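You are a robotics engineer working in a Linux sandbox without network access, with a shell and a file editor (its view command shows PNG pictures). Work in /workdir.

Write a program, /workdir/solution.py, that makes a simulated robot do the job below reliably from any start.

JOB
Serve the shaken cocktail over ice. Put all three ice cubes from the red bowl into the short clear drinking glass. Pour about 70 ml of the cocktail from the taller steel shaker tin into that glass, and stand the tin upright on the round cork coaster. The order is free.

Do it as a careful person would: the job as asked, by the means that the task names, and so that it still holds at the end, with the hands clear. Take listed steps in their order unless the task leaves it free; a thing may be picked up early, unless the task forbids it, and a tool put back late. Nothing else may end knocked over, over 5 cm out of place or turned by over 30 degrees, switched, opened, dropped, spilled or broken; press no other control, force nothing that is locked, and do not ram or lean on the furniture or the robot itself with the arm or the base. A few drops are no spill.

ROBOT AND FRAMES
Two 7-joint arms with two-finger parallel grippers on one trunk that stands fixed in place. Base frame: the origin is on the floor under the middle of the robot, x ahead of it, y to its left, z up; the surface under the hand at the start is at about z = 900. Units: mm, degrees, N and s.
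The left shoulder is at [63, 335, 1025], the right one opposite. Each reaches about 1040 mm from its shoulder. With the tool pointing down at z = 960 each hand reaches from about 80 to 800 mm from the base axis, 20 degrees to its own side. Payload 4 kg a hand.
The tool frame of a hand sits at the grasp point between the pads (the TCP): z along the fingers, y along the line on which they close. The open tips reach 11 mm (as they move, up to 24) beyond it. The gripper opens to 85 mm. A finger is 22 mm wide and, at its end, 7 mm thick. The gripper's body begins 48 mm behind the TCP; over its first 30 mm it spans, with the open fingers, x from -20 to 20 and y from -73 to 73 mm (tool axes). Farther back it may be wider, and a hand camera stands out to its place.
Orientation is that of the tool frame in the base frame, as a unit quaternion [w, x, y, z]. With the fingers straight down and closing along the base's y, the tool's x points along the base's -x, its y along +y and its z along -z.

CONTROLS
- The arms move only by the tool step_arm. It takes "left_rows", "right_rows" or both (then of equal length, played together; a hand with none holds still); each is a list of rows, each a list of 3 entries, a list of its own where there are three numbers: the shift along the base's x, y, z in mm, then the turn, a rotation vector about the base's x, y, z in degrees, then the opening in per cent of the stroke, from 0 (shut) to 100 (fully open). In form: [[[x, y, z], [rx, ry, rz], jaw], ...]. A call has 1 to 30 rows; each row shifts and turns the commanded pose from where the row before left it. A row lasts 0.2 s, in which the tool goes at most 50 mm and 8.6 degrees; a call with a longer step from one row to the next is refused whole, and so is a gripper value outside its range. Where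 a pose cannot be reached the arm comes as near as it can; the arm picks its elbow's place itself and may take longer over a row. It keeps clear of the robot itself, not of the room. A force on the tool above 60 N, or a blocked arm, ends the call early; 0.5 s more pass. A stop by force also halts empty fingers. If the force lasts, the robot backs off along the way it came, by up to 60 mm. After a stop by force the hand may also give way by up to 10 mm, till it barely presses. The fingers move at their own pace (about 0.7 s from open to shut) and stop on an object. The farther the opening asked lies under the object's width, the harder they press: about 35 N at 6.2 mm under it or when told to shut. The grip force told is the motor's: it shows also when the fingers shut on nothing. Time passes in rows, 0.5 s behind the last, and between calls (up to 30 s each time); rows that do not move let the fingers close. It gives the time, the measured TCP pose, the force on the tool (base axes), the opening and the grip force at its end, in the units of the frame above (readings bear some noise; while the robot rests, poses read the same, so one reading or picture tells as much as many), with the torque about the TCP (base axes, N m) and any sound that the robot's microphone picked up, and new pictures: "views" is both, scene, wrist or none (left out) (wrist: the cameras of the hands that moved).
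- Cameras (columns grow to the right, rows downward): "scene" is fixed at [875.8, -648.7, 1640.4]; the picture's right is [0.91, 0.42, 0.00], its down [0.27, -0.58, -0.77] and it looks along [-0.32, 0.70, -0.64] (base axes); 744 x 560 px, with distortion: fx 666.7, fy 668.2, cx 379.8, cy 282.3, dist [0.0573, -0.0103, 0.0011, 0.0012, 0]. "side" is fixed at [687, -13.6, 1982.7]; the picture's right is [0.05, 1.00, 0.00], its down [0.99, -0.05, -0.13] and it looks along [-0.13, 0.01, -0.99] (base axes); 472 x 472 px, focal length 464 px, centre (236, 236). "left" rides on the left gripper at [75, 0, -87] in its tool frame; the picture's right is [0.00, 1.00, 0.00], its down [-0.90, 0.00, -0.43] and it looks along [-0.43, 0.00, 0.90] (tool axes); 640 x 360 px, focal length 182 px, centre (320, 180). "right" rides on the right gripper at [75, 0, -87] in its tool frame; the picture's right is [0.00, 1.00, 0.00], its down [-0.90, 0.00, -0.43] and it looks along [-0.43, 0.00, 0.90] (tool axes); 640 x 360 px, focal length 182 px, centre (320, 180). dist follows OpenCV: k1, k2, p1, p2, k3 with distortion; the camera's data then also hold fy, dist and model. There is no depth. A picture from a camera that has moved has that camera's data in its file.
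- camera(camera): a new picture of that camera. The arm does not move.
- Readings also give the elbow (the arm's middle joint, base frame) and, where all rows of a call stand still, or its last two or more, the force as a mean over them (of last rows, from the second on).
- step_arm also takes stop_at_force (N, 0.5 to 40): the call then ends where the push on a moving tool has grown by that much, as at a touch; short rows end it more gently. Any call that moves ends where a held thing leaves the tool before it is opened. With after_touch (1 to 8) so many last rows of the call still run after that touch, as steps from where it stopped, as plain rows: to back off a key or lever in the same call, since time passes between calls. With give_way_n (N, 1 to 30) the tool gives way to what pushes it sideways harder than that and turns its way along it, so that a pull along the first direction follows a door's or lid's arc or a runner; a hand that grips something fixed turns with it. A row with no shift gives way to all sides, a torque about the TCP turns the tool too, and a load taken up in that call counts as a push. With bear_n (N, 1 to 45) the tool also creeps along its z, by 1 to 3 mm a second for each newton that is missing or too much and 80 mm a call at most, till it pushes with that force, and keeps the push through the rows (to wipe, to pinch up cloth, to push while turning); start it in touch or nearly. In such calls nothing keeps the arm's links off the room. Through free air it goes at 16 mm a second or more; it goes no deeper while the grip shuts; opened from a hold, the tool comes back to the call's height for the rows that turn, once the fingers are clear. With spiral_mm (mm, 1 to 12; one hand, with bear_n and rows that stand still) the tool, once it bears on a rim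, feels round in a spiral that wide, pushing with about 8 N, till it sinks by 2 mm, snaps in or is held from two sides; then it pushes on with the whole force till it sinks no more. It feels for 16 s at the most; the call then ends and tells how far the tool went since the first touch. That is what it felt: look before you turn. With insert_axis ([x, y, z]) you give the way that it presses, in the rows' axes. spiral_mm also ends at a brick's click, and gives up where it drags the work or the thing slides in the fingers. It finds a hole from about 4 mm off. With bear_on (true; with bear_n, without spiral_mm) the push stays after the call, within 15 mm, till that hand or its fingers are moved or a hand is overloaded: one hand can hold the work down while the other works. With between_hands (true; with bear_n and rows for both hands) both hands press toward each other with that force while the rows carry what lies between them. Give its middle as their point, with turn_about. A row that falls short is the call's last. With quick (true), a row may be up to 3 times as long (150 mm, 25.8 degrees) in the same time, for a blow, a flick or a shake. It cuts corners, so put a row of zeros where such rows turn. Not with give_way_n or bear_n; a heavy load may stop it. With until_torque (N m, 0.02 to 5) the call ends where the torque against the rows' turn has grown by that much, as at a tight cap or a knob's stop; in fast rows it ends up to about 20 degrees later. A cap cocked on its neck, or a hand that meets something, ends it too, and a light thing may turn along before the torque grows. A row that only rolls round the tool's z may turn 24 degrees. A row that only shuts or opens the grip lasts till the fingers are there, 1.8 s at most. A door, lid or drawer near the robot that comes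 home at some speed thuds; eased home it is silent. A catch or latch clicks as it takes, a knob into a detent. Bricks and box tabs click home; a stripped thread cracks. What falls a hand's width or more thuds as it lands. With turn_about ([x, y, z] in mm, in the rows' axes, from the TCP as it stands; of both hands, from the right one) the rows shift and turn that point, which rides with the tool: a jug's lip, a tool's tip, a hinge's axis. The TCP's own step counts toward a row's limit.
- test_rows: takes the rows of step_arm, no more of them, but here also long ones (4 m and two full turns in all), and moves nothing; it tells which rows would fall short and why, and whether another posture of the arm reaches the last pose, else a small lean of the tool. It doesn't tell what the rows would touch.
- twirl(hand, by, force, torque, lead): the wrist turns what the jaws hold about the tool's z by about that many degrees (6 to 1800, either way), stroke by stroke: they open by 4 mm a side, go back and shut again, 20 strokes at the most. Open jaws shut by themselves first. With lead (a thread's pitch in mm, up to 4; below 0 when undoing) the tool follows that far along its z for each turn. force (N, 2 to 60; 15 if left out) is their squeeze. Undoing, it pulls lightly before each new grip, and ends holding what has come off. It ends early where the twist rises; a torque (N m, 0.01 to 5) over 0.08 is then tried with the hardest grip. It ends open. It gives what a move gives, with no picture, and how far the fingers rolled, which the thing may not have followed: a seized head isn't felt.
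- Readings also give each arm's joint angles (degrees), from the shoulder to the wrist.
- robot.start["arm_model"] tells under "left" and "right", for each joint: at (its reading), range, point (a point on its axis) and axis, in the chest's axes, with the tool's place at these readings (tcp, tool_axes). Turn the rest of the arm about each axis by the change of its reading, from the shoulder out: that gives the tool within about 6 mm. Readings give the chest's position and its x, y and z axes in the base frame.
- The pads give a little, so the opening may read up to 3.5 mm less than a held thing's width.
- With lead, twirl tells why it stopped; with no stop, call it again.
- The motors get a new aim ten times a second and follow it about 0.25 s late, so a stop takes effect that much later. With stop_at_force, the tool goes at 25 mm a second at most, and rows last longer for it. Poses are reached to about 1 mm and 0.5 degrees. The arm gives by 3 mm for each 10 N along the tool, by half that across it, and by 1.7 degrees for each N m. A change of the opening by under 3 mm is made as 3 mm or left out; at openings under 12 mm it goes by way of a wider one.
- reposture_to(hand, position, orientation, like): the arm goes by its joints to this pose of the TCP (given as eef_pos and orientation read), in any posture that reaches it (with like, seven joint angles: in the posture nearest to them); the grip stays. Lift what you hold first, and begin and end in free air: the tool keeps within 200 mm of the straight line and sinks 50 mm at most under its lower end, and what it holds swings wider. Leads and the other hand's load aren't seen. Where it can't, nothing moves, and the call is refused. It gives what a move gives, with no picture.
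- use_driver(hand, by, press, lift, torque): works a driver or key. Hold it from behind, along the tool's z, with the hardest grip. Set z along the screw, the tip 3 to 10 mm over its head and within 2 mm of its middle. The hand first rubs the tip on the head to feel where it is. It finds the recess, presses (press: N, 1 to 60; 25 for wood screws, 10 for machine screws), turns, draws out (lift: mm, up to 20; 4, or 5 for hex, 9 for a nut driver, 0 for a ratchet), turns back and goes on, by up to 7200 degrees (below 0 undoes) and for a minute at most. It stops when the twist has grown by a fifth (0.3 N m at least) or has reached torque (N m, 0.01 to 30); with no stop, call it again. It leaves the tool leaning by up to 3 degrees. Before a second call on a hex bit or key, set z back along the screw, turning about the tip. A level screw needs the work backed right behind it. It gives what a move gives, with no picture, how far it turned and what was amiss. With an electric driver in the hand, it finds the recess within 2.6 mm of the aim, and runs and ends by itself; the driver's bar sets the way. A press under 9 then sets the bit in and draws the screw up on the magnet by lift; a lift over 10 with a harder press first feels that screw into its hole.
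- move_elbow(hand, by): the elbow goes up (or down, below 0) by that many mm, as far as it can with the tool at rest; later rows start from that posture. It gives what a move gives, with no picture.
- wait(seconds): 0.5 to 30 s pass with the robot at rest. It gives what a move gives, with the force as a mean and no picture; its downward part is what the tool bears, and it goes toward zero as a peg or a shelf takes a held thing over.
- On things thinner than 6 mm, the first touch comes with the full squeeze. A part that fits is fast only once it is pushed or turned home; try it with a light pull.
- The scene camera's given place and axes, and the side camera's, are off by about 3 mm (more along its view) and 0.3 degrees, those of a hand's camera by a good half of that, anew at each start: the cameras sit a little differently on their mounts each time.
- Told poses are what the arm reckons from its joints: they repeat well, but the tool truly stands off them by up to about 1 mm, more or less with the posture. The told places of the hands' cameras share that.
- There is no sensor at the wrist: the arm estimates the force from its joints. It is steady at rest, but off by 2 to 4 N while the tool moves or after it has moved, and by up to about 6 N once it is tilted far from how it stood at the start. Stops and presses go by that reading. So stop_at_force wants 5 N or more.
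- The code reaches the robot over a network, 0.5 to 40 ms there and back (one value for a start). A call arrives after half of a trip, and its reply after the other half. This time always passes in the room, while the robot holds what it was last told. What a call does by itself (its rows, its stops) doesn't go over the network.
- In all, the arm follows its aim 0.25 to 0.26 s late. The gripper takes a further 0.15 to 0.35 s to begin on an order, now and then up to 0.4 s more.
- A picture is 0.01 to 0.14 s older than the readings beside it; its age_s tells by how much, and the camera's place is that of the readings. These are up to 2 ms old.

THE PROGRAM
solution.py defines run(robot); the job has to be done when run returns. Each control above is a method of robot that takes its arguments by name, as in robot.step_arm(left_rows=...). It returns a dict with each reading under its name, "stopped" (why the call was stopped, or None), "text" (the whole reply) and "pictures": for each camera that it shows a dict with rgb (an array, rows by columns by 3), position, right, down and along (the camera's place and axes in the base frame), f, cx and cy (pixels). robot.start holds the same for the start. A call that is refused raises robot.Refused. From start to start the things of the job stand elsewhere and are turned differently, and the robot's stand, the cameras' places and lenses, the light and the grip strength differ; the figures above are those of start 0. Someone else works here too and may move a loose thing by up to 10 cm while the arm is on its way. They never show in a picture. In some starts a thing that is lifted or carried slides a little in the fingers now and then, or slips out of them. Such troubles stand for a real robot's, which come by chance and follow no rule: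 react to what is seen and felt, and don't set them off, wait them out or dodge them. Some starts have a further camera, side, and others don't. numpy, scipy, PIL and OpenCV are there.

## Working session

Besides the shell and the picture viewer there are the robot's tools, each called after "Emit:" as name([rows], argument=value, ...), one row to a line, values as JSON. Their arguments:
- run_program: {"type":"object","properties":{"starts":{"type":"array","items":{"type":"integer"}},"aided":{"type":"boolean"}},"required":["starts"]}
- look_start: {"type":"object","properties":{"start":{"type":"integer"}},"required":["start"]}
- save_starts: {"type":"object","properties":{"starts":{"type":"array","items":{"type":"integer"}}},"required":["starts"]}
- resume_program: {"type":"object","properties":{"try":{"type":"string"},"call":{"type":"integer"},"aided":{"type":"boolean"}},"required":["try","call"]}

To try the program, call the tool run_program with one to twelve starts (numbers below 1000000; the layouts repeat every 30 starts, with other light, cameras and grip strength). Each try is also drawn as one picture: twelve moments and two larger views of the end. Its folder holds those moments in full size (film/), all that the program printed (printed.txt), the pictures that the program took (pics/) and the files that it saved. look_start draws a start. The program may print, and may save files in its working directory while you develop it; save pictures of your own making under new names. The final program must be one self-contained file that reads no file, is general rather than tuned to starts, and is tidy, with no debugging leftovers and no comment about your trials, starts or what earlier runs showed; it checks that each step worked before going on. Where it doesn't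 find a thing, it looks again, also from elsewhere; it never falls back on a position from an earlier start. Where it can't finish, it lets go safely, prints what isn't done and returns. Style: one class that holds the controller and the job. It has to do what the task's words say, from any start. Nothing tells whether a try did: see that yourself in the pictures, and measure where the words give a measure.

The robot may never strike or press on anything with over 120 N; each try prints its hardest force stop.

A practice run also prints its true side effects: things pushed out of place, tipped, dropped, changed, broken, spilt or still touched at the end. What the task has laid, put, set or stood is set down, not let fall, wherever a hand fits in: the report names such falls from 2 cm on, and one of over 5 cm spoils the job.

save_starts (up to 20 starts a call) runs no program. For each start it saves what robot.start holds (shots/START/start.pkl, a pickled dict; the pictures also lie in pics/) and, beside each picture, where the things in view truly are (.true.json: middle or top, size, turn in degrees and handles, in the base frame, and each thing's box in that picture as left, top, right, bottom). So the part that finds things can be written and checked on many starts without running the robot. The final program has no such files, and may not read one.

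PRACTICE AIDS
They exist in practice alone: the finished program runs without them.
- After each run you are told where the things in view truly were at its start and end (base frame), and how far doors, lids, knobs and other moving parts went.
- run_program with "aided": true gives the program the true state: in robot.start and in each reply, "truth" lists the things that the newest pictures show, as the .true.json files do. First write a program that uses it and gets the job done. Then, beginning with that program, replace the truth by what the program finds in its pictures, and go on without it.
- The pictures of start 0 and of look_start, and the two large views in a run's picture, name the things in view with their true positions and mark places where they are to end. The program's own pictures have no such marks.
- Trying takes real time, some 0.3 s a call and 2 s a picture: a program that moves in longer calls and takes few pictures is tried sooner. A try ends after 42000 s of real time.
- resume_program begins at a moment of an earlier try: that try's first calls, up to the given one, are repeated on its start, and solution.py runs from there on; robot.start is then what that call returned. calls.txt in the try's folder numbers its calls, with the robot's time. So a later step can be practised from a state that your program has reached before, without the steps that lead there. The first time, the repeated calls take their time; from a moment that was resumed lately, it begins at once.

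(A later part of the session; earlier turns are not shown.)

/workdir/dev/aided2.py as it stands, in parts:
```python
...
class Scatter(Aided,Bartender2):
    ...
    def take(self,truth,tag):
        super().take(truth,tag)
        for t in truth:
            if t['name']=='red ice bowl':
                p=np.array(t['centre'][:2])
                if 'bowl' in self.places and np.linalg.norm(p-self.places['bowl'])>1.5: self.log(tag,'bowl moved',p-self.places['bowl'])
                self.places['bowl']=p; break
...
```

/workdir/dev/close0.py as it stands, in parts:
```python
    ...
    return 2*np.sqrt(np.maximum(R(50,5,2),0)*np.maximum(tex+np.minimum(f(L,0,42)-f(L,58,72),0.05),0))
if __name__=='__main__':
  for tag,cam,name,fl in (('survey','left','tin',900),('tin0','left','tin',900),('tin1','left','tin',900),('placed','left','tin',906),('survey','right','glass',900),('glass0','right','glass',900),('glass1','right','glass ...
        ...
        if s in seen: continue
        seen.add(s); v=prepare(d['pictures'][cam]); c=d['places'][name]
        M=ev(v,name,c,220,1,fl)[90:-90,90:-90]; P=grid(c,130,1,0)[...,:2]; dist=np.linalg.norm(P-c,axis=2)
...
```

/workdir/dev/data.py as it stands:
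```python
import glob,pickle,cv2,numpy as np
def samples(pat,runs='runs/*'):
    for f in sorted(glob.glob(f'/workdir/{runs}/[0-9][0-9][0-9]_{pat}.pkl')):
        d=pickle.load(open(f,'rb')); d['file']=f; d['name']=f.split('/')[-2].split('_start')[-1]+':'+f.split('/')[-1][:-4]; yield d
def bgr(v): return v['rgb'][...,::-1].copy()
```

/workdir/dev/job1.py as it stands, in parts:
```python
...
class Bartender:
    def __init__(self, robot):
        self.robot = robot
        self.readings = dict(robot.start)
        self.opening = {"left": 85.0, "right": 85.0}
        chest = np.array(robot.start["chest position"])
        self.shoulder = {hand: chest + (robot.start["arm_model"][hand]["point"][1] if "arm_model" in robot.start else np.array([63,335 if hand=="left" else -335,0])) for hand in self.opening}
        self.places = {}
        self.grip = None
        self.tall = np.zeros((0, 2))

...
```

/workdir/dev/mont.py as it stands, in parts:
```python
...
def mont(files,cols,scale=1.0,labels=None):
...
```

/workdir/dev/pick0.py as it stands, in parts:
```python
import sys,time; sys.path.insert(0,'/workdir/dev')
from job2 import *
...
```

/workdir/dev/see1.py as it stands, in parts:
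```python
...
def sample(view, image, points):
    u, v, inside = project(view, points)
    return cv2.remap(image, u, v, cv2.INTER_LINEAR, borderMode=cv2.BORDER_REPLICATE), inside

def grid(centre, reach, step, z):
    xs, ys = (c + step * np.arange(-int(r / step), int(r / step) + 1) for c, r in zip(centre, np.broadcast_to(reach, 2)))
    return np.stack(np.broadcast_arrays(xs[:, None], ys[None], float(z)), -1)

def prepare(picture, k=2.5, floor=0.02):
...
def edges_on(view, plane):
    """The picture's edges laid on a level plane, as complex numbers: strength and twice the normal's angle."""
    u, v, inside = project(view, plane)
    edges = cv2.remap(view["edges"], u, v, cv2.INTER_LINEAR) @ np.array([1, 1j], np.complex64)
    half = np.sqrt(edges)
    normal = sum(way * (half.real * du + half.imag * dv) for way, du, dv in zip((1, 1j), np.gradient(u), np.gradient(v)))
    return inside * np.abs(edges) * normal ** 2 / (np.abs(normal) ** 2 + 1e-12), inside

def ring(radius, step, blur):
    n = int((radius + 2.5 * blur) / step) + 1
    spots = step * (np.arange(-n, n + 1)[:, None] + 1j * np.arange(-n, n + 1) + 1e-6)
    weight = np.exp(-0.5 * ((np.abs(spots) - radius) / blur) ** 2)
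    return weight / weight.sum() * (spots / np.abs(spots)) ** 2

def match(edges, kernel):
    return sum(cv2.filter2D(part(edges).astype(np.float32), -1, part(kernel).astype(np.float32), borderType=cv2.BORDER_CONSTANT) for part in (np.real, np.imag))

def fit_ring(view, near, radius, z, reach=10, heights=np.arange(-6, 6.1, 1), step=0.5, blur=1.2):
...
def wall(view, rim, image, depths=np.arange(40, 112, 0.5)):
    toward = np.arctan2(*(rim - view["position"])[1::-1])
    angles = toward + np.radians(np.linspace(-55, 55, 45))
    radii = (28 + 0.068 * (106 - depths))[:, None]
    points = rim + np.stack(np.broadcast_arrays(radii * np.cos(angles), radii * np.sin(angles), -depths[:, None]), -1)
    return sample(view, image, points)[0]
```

View /workdir/view/a.png

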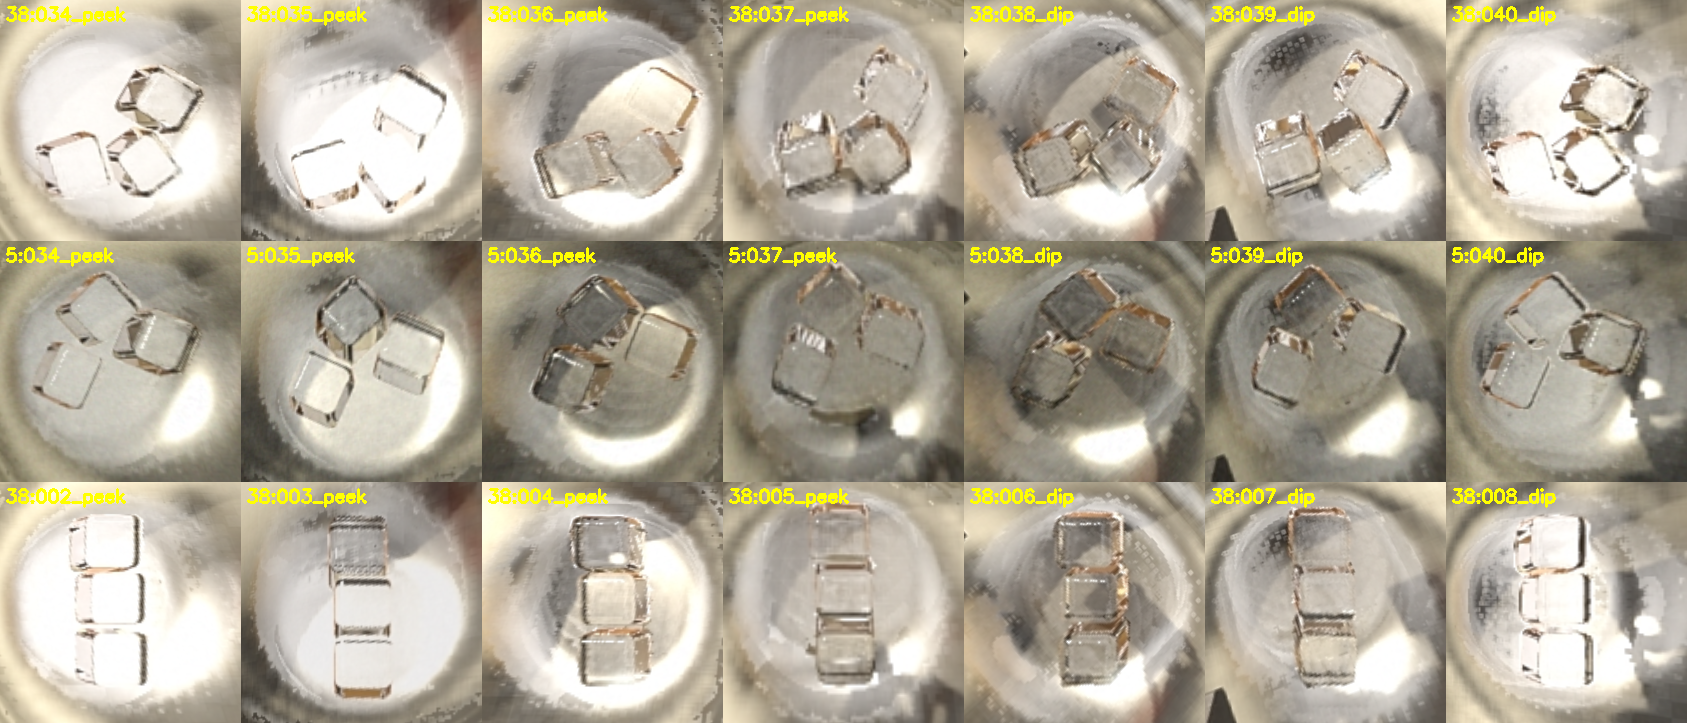

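```bash
cd /workdir; cat > dev/cube1.py <<'EOF'
import sys; sys.path.insert(0,'/workdir/dev')
from data import *; from see1 import *
YAWS=np.arange(0,180,7.5)
def sides(w,d,yaw,blur,step=1.):
    n=24; turn=np.exp(1j*np.radians(yaw)); s=step*(np.arange(-n,n+1)[:,None]+1j*np.arange(-n,n+1))/turn
    K=[]
    for q,(a,b) in enumerate(((w,d),(d,w))*2):
        t=s/1j**q; k=np.exp(-0.5*((t.real-a/2)/blur)**2)*np.clip(b/2-1.5-np.abs(t.imag),0,1); K.append(k/k.sum()*(turn*1j**q)**2)
    inner=np.clip(w/2-4.5-np.abs(s.real),0,1)*np.clip(d/2-4.5-np.abs(s.imag),0,1)
    return K,inner/inner.sum()
def score(views,centre,w=27,d=24.5,blur=1.3,clean=0.5,z=928,weak=0.5,reach=75):
    plane=grid(centre,reach,1,z); Es=[edges_on(v,plane)[0] for v in views]; E=np.mean(Es,0); A=np.mean(np.abs(Es),0)
    S=[]
    for y in YAWS:
        K,inner=sides(w,d,y,blur); M=np.array([match(E,k) for k in K])
        S.append((1-weak)*M.mean(0)+weak*M.min(0)-clean*cv2.filter2D(A.astype(np.float32),-1,inner))
    return np.array(S),plane
def peaks(S,plane,n=4,sep=22):
    S=S.copy();out=[]; S[:,np.linalg.norm(plane[...,:2]-plane[len(plane)//2,len(plane)//2,:2],axis=2)>46]=-1
    for k in range(n):
        i=np.unravel_index(S.argmax(),S.shape);p=plane[i[1:]][:2];out.append((S[i],p,YAWS[i[0]]))
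        S[:,np.linalg.norm(plane[...,:2]-p,axis=2)<sep]=-1
    return out
def sets(kind):
    out=[]
    if kind=='old':
        S=list(samples('bowl[01]','runs/01[01]*'))
        return [[a,b] for a,b in zip(S,S[1:]) if a['tag']=='bowl0' and b['tag']=='bowl1']
    for run in ('012_start38','012_start5'):
        P=list(samples('peek','runs/'+run)); D=list(samples('dip','runs/'+run))
        for k in range(len(D)//3): out.append({'peek':P[4*k:4*k+4],'peek3':P[4*k:4*k+3],'peek2':P[4*k:4*k+4:2],'dip':D[3*k:3*k+3]}[kind])
    return out
def evaluate(G,prep=(4,0.03),**kw):
    tr=[];fa=[];err=[];ye=[];miss=0
    for g in G:
        b=g[0]['places']['bowl']; C=[t for t in g[0]['cubes'] if np.linalg.norm(t['centre'][:2]-b)<60]
        V=[d.setdefault(prep,None) or d.__setitem__(prep,prepare(d['pictures']['right'],*prep)) or d[prep] for d in g]
        P=peaks(*score(V,b,**kw),n=len(C)+1); used=set()
        for s,p,y in P:
            dist=[np.linalg.norm(p-t['centre'][:2]) for t in C]; j=int(np.argmin(dist))
            if dist[j]<7: tr.append(s); err.append(dist[j]); ye.append(abs((y-C[j]['yaw']+45)%90-45)); used.add(j)
            else: fa.append(s)
        miss+=len(C)-len(used)
    return f"miss {miss} true min/p10/med {np.min(tr):.2f} {np.percentile(tr,10):.2f} {np.median(tr):.2f} false max/med {np.max(fa):.2f} {np.median(fa):.2f} err {np.mean(err):.1f}/{np.max(err):.1f} yaw {np.mean(ye):.1f}/{np.max(ye):.0f}"
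if __name__=='__main__':
    G={k:sets(k) for k in ('peek','peek2','dip','old')}
    for k in G: print(k,evaluate(G[k]))
    for kw in (dict(w=26,d=24),dict(w=28,d=26),dict(w=26,d=26),dict(w=29,d=26),dict(blur=0.9),dict(blur=1.8),dict(clean=0),dict(clean=1),dict(weak=0),dict(weak=1),dict(z=926),dict(prep=(2.5,0.02)),dict(prep=(6,0.05))):
        print(kw,evaluate(G['peek'],**kw)); 
EOF
time python dev/cube1.py
```

```text
peek miss 0 true min/p10/med 0.05 0.06 0.09 false max/med 0.03 0.01 err 3.0/5.8 yaw 1.9/8
peek2 miss 0 true min/p10/med 0.04 0.08 0.14 false max/med 0.04 0.02 err 2.7/4.5 yaw 2.2/14
dip miss 0 true min/p10/med 0.06 0.08 0.12 false max/med 0.02 0.00 err 2.6/4.5 yaw 1.9/8
old miss 0 true min/p10/med 0.03 0.05 0.11 false max/med 0.05 0.03 err 1.9/4.5 yaw 1.4/8
{'w': 26, 'd': 24} miss 0 true min/p10/med 0.05 0.06 0.09 false max/med 0.03 0.01 err 3.0/6.7 yaw 2.1/8
{'w': 28, 'd': 26} miss 0 true min/p10/med 0.03 0.04 0.08 false max/med 0.03 0.01 err 3.0/6.3 yaw 3.6/9
{'w': 26, 'd': 26} miss 0 true min/p10/med 0.04 0.05 0.08 false max/med 0.02 0.01 err 3.1/6.7 yaw 3.2/8
{'w': 29, 'd': 26} miss 0 true min/p10/med 0.03 0.04 0.07 false max/med 0.03 0.01 err 2.9/5.8 yaw 4.0/14
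{'blur': 0.9} miss 0 true min/p10/med 0.05 0.06 0.10 false max/med 0.03 0.01 err 3.0/6.7 yaw 1.4/9
{'blur': 1.8} miss 0 true min/p10/med 0.04 0.05 0.08 false max/med 0.03 0.01 err 2.9/5.8 yaw 2.8/8
{'clean': 0} miss 0 true min/p10/med 0.07 0.08 0.12 false max/med 0.06 0.04 err 2.9/5.8 yaw 1.3/8
{'clean': 1} miss 0 true min/p10/med 0.02 0.03 0.06 false max/med 0.01 -0.00 err 3.0/5.8 yaw 2.6/9
{'weak': 0} miss 0 true min/p10/med 0.07 0.08 0.13 false max/med 0.04 0.03 err 2.8/6.3 yaw 1.6/8
{'weak': 1} miss 0 true min/p10/med 0.02 0.03 0.06 false max/med 0.02 -0.00 err 3.2/6.4 yaw 3.5/24
{'z': 926} miss 0 true min/p10/med 0.07 0.08 0.13 false max/med 0.03 0.01 err 2.6/4.5 yaw 1.2/8
{'prep': (2.5, 0.02)} miss 0 true min/p10/med 0.06 0.08 0.12 false max/med 0.03 0.01 err 2.8/5.8 yaw 2.0/8
{'prep': (6, 0.05)} miss 0 true min/p10/med 0.03 0.04 0.07 false max/med 0.02 0.01 err 3.1/6.7 yaw 2.1/9
real	0m58.667s
user	0m57.101s
sys	0m1.567s
```

```bash
cd /workdir; cat > dev/cube2.py <<'EOF'
from cube1 import *
G={k:sets(k) for k in ('peek','peek3','peek2','dip','old')}
base=dict(prep=(2.5,0.02),z=926,blur=1.0,clean=0.5,weak=0.25)
for k in G: print(k,evaluate(G[k],**base))
for kw in (dict(z=925),dict(z=924),dict(z=927),dict(w=26,d=23.5),dict(w=27,d=23),dict(w=28,d=24.5),dict(clean=0.8),dict(prep=(1.5,0.012))):
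    print(kw,evaluate(G['peek']+G['old'],**{**base,**kw}))
kw=dict(base); p=kw.pop('prep')
for g in G['peek']+G['dip'][::3]:
    b=g[0]['places']['bowl']; C=g[0]['cubes']; P=peaks(*score([d[p] for d in g],b,**kw),n=3)
    o=[]
    for s,q,y in P:
        t=min(C,key=lambda t:np.linalg.norm(q-t['centre'][:2])); o.append(f"{t['size']} {q-t['centre'][:2]} {(y-t['yaw']+90)%180-90:.0f}")
    print(g[0]['name'],*o)
EOF
cd dev; time python cube2.py
```

```text
peek miss 0 true min/p10/med 0.13 0.14 0.20 false max/med 0.05 0.03 err 2.5/5.1 yaw 1.0/8
peek3 miss 0 true min/p10/med 0.16 0.17 0.24 false max/med 0.07 0.04 err 2.6/5.4 yaw 0.8/8
peek2 miss 0 true min/p10/med 0.15 0.19 0.26 false max/med 0.09 0.05 err 2.4/3.6 yaw 0.8/8
dip miss 0 true min/p10/med 0.14 0.18 0.24 false max/med 0.04 0.02 err 2.0/3.2 yaw 0.8/8
old miss 0 true min/p10/med 0.09 0.12 0.21 false max/med 0.11 0.07 err 2.1/5.0 yaw 0.9/8
{'z': 925} miss 0 true min/p10/med 0.09 0.14 0.21 false max/med 0.11 0.05 err 2.3/5.0 yaw 0.7/8
{'z': 924} miss 0 true min/p10/med 0.09 0.15 0.22 false max/med 0.11 0.05 err 2.3/4.2 yaw 0.6/4
{'z': 927} miss 0 true min/p10/med 0.08 0.12 0.19 false max/med 0.11 0.05 err 2.3/5.4 yaw 1.2/8
{'w': 26, 'd': 23.5} miss 0 true min/p10/med 0.08 0.14 0.20 false max/med 0.11 0.07 err 2.3/4.2 yaw 1.1/8
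{'w': 27, 'd': 23} miss 0 true min/p10/med 0.08 0.14 0.19 false max/med 0.12 0.06 err 2.3/5.1 yaw 1.4/9
{'w': 28, 'd': 24.5} miss 0 true min/p10/med 0.08 0.13 0.20 false max/med 0.11 0.05 err 2.4/5.4 yaw 1.4/8
{'clean': 0.8} miss 0 true min/p10/med 0.06 0.11 0.18 false max/med 0.08 0.04 err 2.3/5.1 yaw 1.1/8
{'prep': (1.5, 0.012)} miss 0 true min/p10/med 0.09 0.19 0.25 false max/med 0.14 0.07 err 2.2/5.0 yaw 0.7/7
38:002_peek [32.0, 29.0, 25.0] [1. 2.] 0 [32.0, 28.0, 24.0] [0. 2.] 0 [32.0, 29.0, 24.0] [0. 2.] 0
38:010_peek [32.0, 29.0, 25.0] [1. 2.] 0 [32.0, 29.0, 24.0] [0. 2.] -90 [32.0, 28.0, 24.0] [0. 2.] -82
38:018_peek [32.0, 29.0, 25.0] [1. 2.] 0 [32.0, 29.0, 24.0] [-1.  2.] -89 [32.0, 28.0, 24.0] [1. 2.] 1
38:026_peek [32.0, 29.0, 25.0] [1. 1.] 0 [32.0, 29.0, 24.0] [0. 2.] -90 [32.0, 28.0, 24.0] [0. 3.] 0
38:034_peek [32.0, 29.0, 25.0] [0. 2.] 4 [32.0, 29.0, 24.0] [1. 2.] 1 [32.0, 28.0, 24.0] [1. 2.] 0
38:043_peek [32.0, 29.0, 25.0] [1. 2.] -1 [32.0, 28.0, 24.0] [0. 2.] 2 [32.0, 29.0, 24.0] [1. 2.] 2
5:002_peek [32.0, 29.0, 25.0] [-2.  1.] 0 [32.0, 28.0, 24.0] [-5.  1.] -90 [32.0, 29.0, 24.0] [-3.  2.] -90
5:010_peek [32.0, 29.0, 25.0] [-2.  1.] 0 [32.0, 28.0, 24.0] [-3.  2.] -90 [32.0, 29.0, 24.0] [-2.  2.] 0
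5:018_peek [32.0, 29.0, 25.0] [-2.  1.] 0 [32.0, 29.0, 24.0] [-3.  2.] -82 [32.0, 28.0, 24.0] [-3.  2.] -90
5:026_peek [32.0, 29.0, 25.0] [-2.  1.] 1 [32.0, 28.0, 24.0] [-4.  1.] -89 [32.0, 29.0, 24.0] [-3.  1.] -89
5:034_peek [32.0, 29.0, 24.0] [-2.  1.] 2 [32.0, 29.0, 25.0] [-2.  1.] 0 [32.0, 28.0, 24.0] [-2.  0.] 2
38:006_dip [32.0, 29.0, 24.0] [0. 2.] 0 [32.0, 29.0, 25.0] [0. 2.] 0 [32.0, 28.0, 24.0] [1. 2.] 0
38:030_dip [32.0, 29.0, 24.0] [1. 2.] 0 [32.0, 28.0, 24.0] [0. 2.] 0 [32.0, 29.0, 25.0] [0. 1.] 0
5:006_dip [32.0, 29.0, 24.0] [-2.  1.] 0 [32.0, 28.0, 24.0] [-1.  1.] 0 [32.0, 29.0, 25.0] [-2.  1.] 0
5:030_dip [32.0, 29.0, 24.0] [-1.  1.] 1 [32.0, 29.0, 25.0] [-2.  0.] 1 [32.0, 28.0, 24.0] [-2.  1.] 1
real	1m23.253s
user	1m21.945s
sys	0m1.392s
```

```bash
cd /workdir/dev; cat > ring1.py <<'EOF'
from data import *; from see1 import *; from mont import mont
def resp(S,cam,name,rs,zs):
    R=np.zeros((len(zs),len(rs))); n=0
    a=np.linspace(0,2*np.pi,120,endpoint=False)
    for d in S:
        v=prepare(d['pictures'][cam]); c=d['places'][name]
        for t in d['truth']:
            if name=='bowl' and t['name']=='red ice bowl': c=np.array(t['centre'][:2])
        for i,z in enumerate(zs):
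            P=grid(c,rs[-1]+2,0.5,z); E=edges_on(v,P)[0]; s=(P[...,0]-c[0])+1j*(P[...,1]-c[1])+1e-6
            val=(E*np.conj(s/np.abs(s))**2).real; idx=np.round((np.abs(s)-rs[0])/(rs[1]-rs[0])).astype(int); ok=(idx>=0)&(idx<len(rs))
            R[i]+=np.bincount(idx[ok],val[ok],len(rs))/np.bincount(idx[ok],minlength=len(rs))
        n+=1
    return R/n
np.set_printoptions(linewidth=200)
rs=np.arange(78,98,1.); zs=np.arange(985,1002,2.)
for S,cam in ((list(samples('peek'))[::3],'right'),(list(samples('survey')),'right'),(list(samples('survey')),'scene')):
    print('     ',rs.astype(int)); R=resp(S,cam,'bowl',rs,zs)
    for z,r in zip(zs,R): print(int(z),'',(100*r).astype(int))
rs=np.arange(31,42,1.); zs=np.arange(1008,1019,1.)
for S,cam in ((list(samples('glass[01]')),'right'),):
    print('     ',rs.astype(int)); R=resp(S,cam,'glass',rs,zs)
    for z,r in zip(zs,R): print(int(z),'',(100*r).astype(int))
EOF
python ring1.py
```

```text
      [78 79 80 81 82 83 84 85 86 87 88 89 90 91 92 93 94 95 96 97]
985  [ 1  1  2  5  7  9 10 11 11 10 11 13 17 20 23 24 22 20 18 16]
987  [ 1  1  2  5  7 10 12 13 13 13 13 16 19 24 27 26 22 20 18 16]
989  [ 1  1  2  4  8 12 15 17 17 16 18 20 22 24 26 26 23 19 15 14]
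991  [ 1  1  2  6 12 17 20 22 24 22 18 18 21 24 25 23 20 18 17 17]
993  [ 1  3  5 10 17 24 29 27 23 20 17 15 16 19 23 25 25 25 22 19]
995  [ 4  6 10 19 25 28 30 27 22 14  9 10 15 24 32 35 31 24 19 14]
997  [10 14 17 22 27 29 27 19 14  9  8 16 27 35 38 34 26 16  8  3]
999  [14 18 21 22 22 22 19 15 15 15 18 26 33 36 32 23 13  5  2  1]
1001  [16 16 15 16 18 21 22 21 22 21 24 26 26 24 20 14  8  3  1  0]
      [78 79 80 81 82 83 84 85 86 87 88 89 90 91 92 93 94 95 96 97]
985  [15 17 21 26 32 38 42 44 45 46 49 52 54 56 56 57 57 57 56 53]
987  [15 18 22 29 36 42 46 48 48 48 49 51 52 54 56 59 62 62 59 55]
989  [17 19 24 32 40 47 52 53 51 48 47 47 49 53 59 64 67 66 62 55]
991  [19 22 27 35 45 53 57 56 51 46 42 43 48 56 64 69 71 68 63 55]
993  [22 26 31 39 49 58 61 58 49 41 38 42 51 62 70 73 73 69 62 52]
995  [25 30 36 44 53 60 61 55 46 38 38 45 56 67 73 76 73 67 58 46]
997  [30 36 42 48 55 59 57 51 44 40 41 49 60 70 75 75 71 63 52 39]
999  [35 41 46 51 54 54 52 49 47 45 47 54 63 71 74 72 66 57 45 32]
1001  [39 44 48 50 50 50 50 51 52 52 53 57 64 69 71 67 59 49 37 26]
      [78 79 80 81 82 83 84 85 86 87 88 89 90 91 92 93 94 95 96 97]
985  [19 22 25 30 35 40 44 47 49 49 49 48 48 49 50 49 47 45 43 42]
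987  [17 20 24 28 34 40 45 49 52 53 52 53 53 53 53 52 50 46 44 42]
989  [17 20 23 28 33 39 44 49 53 55 56 57 58 58 56 55 52 49 45 42]
991  [16 21 24 28 33 39 43 47 52 57 59 60 61 61 60 58 55 51 47 43]
993  [17 21 26 30 34 38 42 45 50 55 59 61 63 64 64 61 57 53 49 43]
995  [18 22 28 32 35 39 43 45 47 52 57 61 64 66 67 65 59 53 48 43]
997  [20 25 29 32 36 39 42 44 45 49 55 60 64 66 67 65 59 52 46 41]
999  [23 27 31 33 35 38 41 44 46 49 52 58 63 64 62 60 56 50 44 38]
1001  [25 29 31 33 35 38 41 44 47 51 53 54 57 58 55 53 50 47 42 37]
      [31 32 33 34 35 36 37 38 39 40 41]
1008  [32 35 37 39 40 41 42 41 38 35 32]
1009  [33 38 41 44 46 47 47 46 43 39 35]
1010  [35 42 46 49 51 52 53 51 47 43 37]
1011  [37 46 52 55 56 56 56 55 51 47 41]
1012  [41 52 59 61 59 56 57 58 56 51 43]
1013  [44 57 65 65 60 55 56 59 60 56 46]
1014  [47 60 67 68 60 53 54 60 63 59 48]
1015  [47 59 66 68 61 52 53 61 64 59 47]
1016  [46 55 61 63 60 56 56 60 61 55 44]
1017  [44 50 55 58 59 58 58 58 55 50 40]
1018  [40 46 50 54 56 57 56 55 51 44 35]
```

```bash
cd /workdir/dev; cat > diff0.py <<'EOF'
from data import *; from see1 import *; from mont import mont
a=next(samples('survey','runs/012_start5')); b=next(samples('lookout','runs/012_start5'))
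print(a['readings']['right_joint angles'],b['readings']['right_joint angles'])
ims=[];P=grid((700,-50),(300,450),2,912)[::-1,::-1]
for c in a['pictures']:
    A,B=prepare(a['pictures'][c]),prepare(b['pictures'][c])
    d=np.linalg.norm(cv2.GaussianBlur(A['tones']-B['tones'],(0,0),0.8),axis=2); print(c,np.median(d),np.percentile(d,99))
    s,ok=sample(B,d,P); ims.append(cv2.cvtColor(np.clip(s*ok/np.median(d)*25,0,255).astype(np.uint8),8))
for c in a['pictures']:
    B=b['pictures'][c]; ims.append(sample(B,B['rgb'],P)[0][...,::-1].copy())
for d in samples('near','runs/012_start5'):
    v=d['pictures']['right']; ims.append(sample(v,v['rgb'],grid((802,19),60,0.4,922)[::-1,::-1])[0][...,::-1].copy())
cv2.imwrite('/workdir/view/a.png',mont(ims,len(a['pictures'])))
EOF
python diff0.py
```

```text
[13.3, -16.5, 1.6, 104.7, -11.9, 48.2, 17.7] [-8.0, -16.8, -11.9, 104.5, -23.1, 50.4, 28.0]
scene 0.041879494 0.28271496
side 0.028683301 0.18548626
left 0.05493705 0.18866584
right 0.05642942 0.43831486
```

View /workdir/view/a.png

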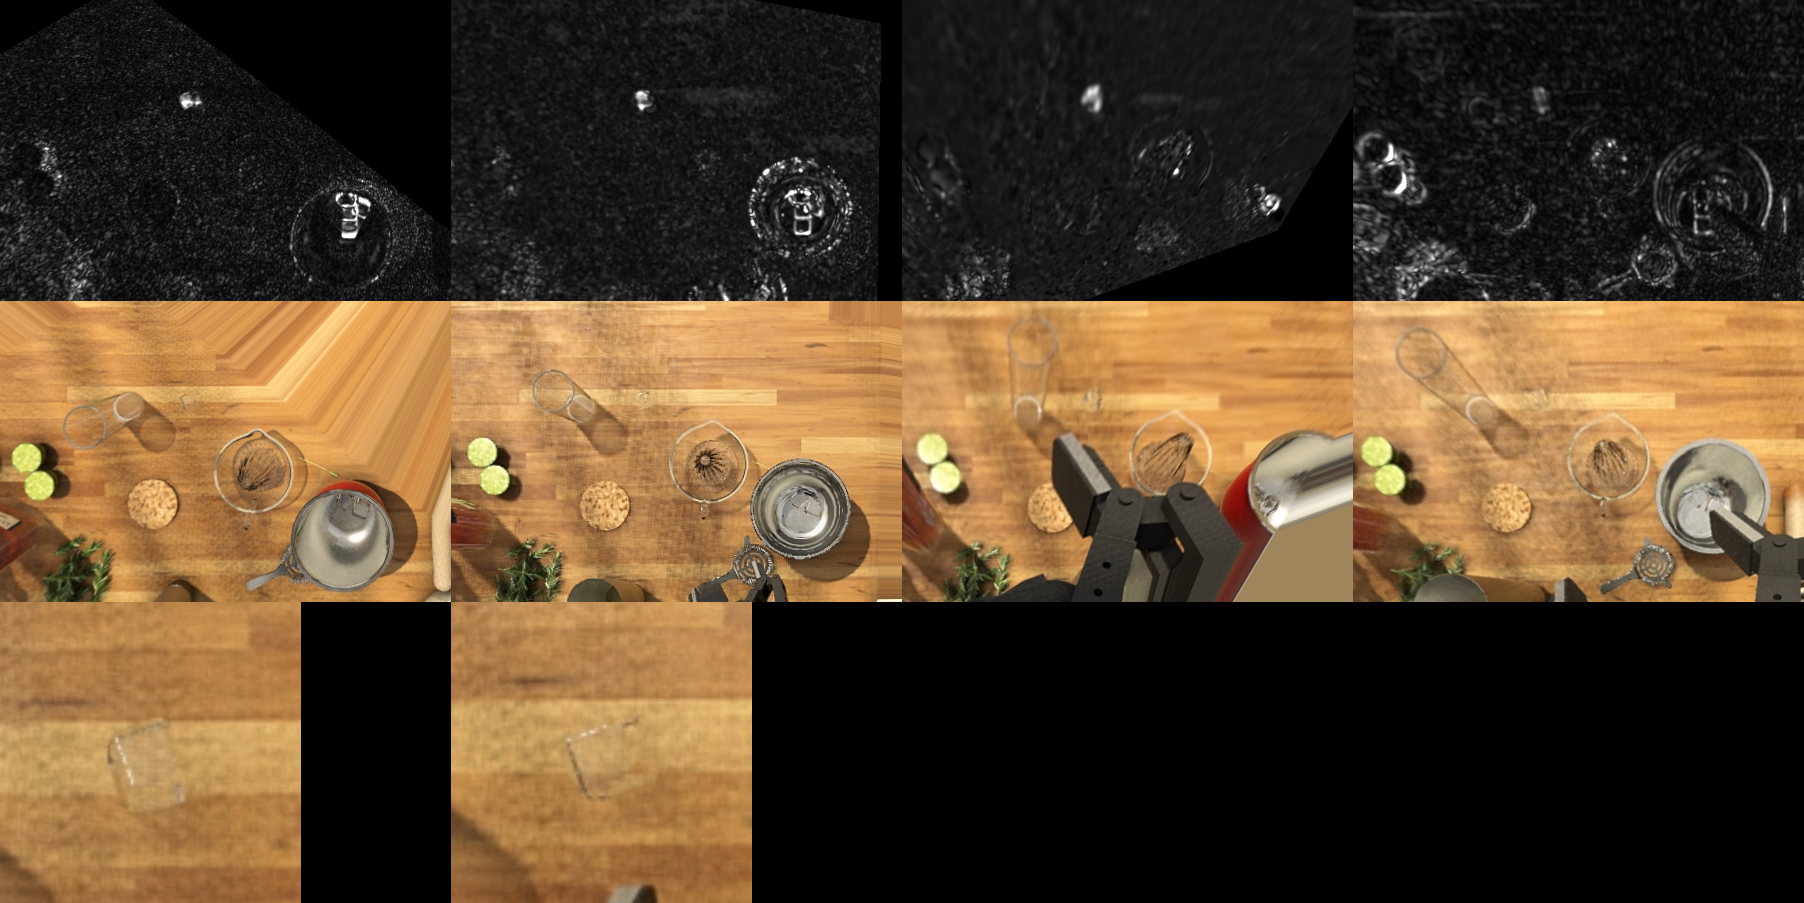

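```bash
cd /workdir/dev; cat > level1.py <<'EOF'
from data import *; from see1 import *
import glob
def volume(depth):
    h=np.maximum(106-depth,0); r=28+0.068*h
    return np.pi*h*(28*28+28*r+r*r)/3/1000
depths=np.arange(50,110,0.5)
hue=lambda v,rim:(lambda T:T[...,2]/np.maximum(T[...,1],0.5))(wall(v,rim,v['tones'],depths))
def lev(H):
    prof=np.median(H,1); step=np.array([prof[i:i+8].mean()-prof[i-8:i].mean() for i in range(8,len(prof)-7)]); i=step.argmax()
    return volume(depths[8+i]-0.25),step[i]
def lev2(H):
    step=np.array([np.median(H[i:i+8].mean(0)-H[i-8:i].mean(0)) for i in range(8,len(H)-7)]); i=step.argmax()
    return volume(depths[8+i]-0.25),step[i]
def rimfit(v,c):
    plane=grid(c,56,0.5,1014.5); E=edges_on(v,plane)[0]; S=sum(match(E,ring(r,0.5,1.2)) for r in (33.7,38.6))
    S[np.linalg.norm(plane[...,:2]-c,axis=2)>10]=-1; return plane[np.unravel_index(S.argmax(),S.shape)]
for run in sorted(glob.glob('/workdir/runs/01[01]*')):
    run=run[9:]; r=next(samples('glass3',run)); ref=prepare(r['pictures']['right']); c=r['places']['glass']
    rim=fit_ring(ref,c,36.5,1013.5,heights=[0],blur=2)[1]; rim2=rimfit(ref,c); r2=rim2-[0,0,1]
    toward=c-ref['position'][:2]; toward/=np.linalg.norm(toward)
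    print(run,'range err old %.1f new %.1f'%((rim[:2]-c)@toward,(rim2[:2]-c)@toward),'slope %.2f'%((ref['position'][2]-934)/np.linalg.norm(c+30*toward-ref['position'][:2])))
    L=list(samples('level',run))+list(samples('poured',run)); A=[];B=[];C=[]
    for d in L:
        v=prepare(d['pictures']['right']); A.append(lev(hue(v,rim)-hue(ref,rim))); B.append(lev(hue(v,r2))); C.append(lev2(hue(v,r2)))
    for X in (A,B,C): print('   ',' '.join(f'{a:3.0f}/{100*b:2.0f}' for a,b in X[-9:]))
EOF
python level1.py
```

```text
runs/010_start27 range err old 0.0 new -3.0 slope 0.95
    146/ 1 144/ 0  25/ 1  17/ 5  16/19  51/ 9  62/17  69/16  69/17
    130/ 3 133/ 3 132/ 5 132/ 5  26/16  54/ 9  69/17  73/15  76/18
    136/ 3 136/ 3 139/ 4 135/ 3  26/15  56/11  70/17  79/16  76/17
runs/011_start1 range err old 5.7 new 0.3 slope 0.95
    100/ 1 127/ 1  97/ 1 123/ 1   1/12  18/16  39/17  72/16  69/19
    141/ 6 144/ 8 144/ 5 143/ 4 144/ 4  35/15  51/18  86/19  82/21
    136/ 4 141/ 5 139/ 4 139/ 5 138/ 2  34/16  52/18  83/17  82/21
runs/011_start11 range err old -0.9 new 0.1 slope 0.95
     35/ 0   1/ 1   6/ 2  26/ 2  12/13  35/12  55/13  73/13  66/28
    136/ 2 138/ 2 133/ 1  89/ 2   4/10  35/11  52/14  70/12  65/28
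    144/ 2 139/ 2 138/ 2 141/ 2  17/ 7  34/11  52/14  70/13  66/27
runs/011_start12 range err old 2.7 new -0.2 slope 0.96
     36/ 2 102/ 2  32/ 1   1/ 3   1/ 9  30/17  56/17  69/17  67/19
    138/ 2 111/ 1 120/ 1   1/ 5   2/17  39/16  63/17  77/19  73/18
    138/ 1 141/ 1 136/ 1   1/ 4   7/12  40/15  63/16  72/17  73/18
runs/011_start20 range err old 2.2 new -2.9 slope 0.95
     62/ 1 124/ 1  56/ 1   1/ 6  17/13  48/13  59/13  67/14  66/14
    144/ 2 135/ 2 141/ 2 143/ 2  31/12  61/13  72/13  82/14  80/14
    143/ 2 139/ 2 143/ 1 143/ 2  31/12  63/13  72/13  83/14  80/14
runs/011_start24 range err old 2.3 new 2.7 slope 1.11
    124/ 1   1/ 3   1/ 1 130/ 1   1/10  11/19  30/18  70/17  66/19
     66/ 1   1/ 4   1/ 1   1/ 2   2/13   8/14  32/17  70/17  63/20
     99/ 1   1/ 4   1/ 2  97/ 2   1/10   4/10  30/17  70/15  63/19
runs/011_start7 range err old 4.3 new 0.6 slope 0.96
    129/ 1 129/ 0 121/ 0 124/ 0   8/ 6  12/15  44/12  66/12  67/15
     74/ 1  70/ 1  67/ 1  66/ 1   8/ 6  26/13  52/13  77/15  77/16
     73/ 0  77/ 1  80/ 1  65/ 0  12/ 4  18/11  55/13  76/13  77/16
```

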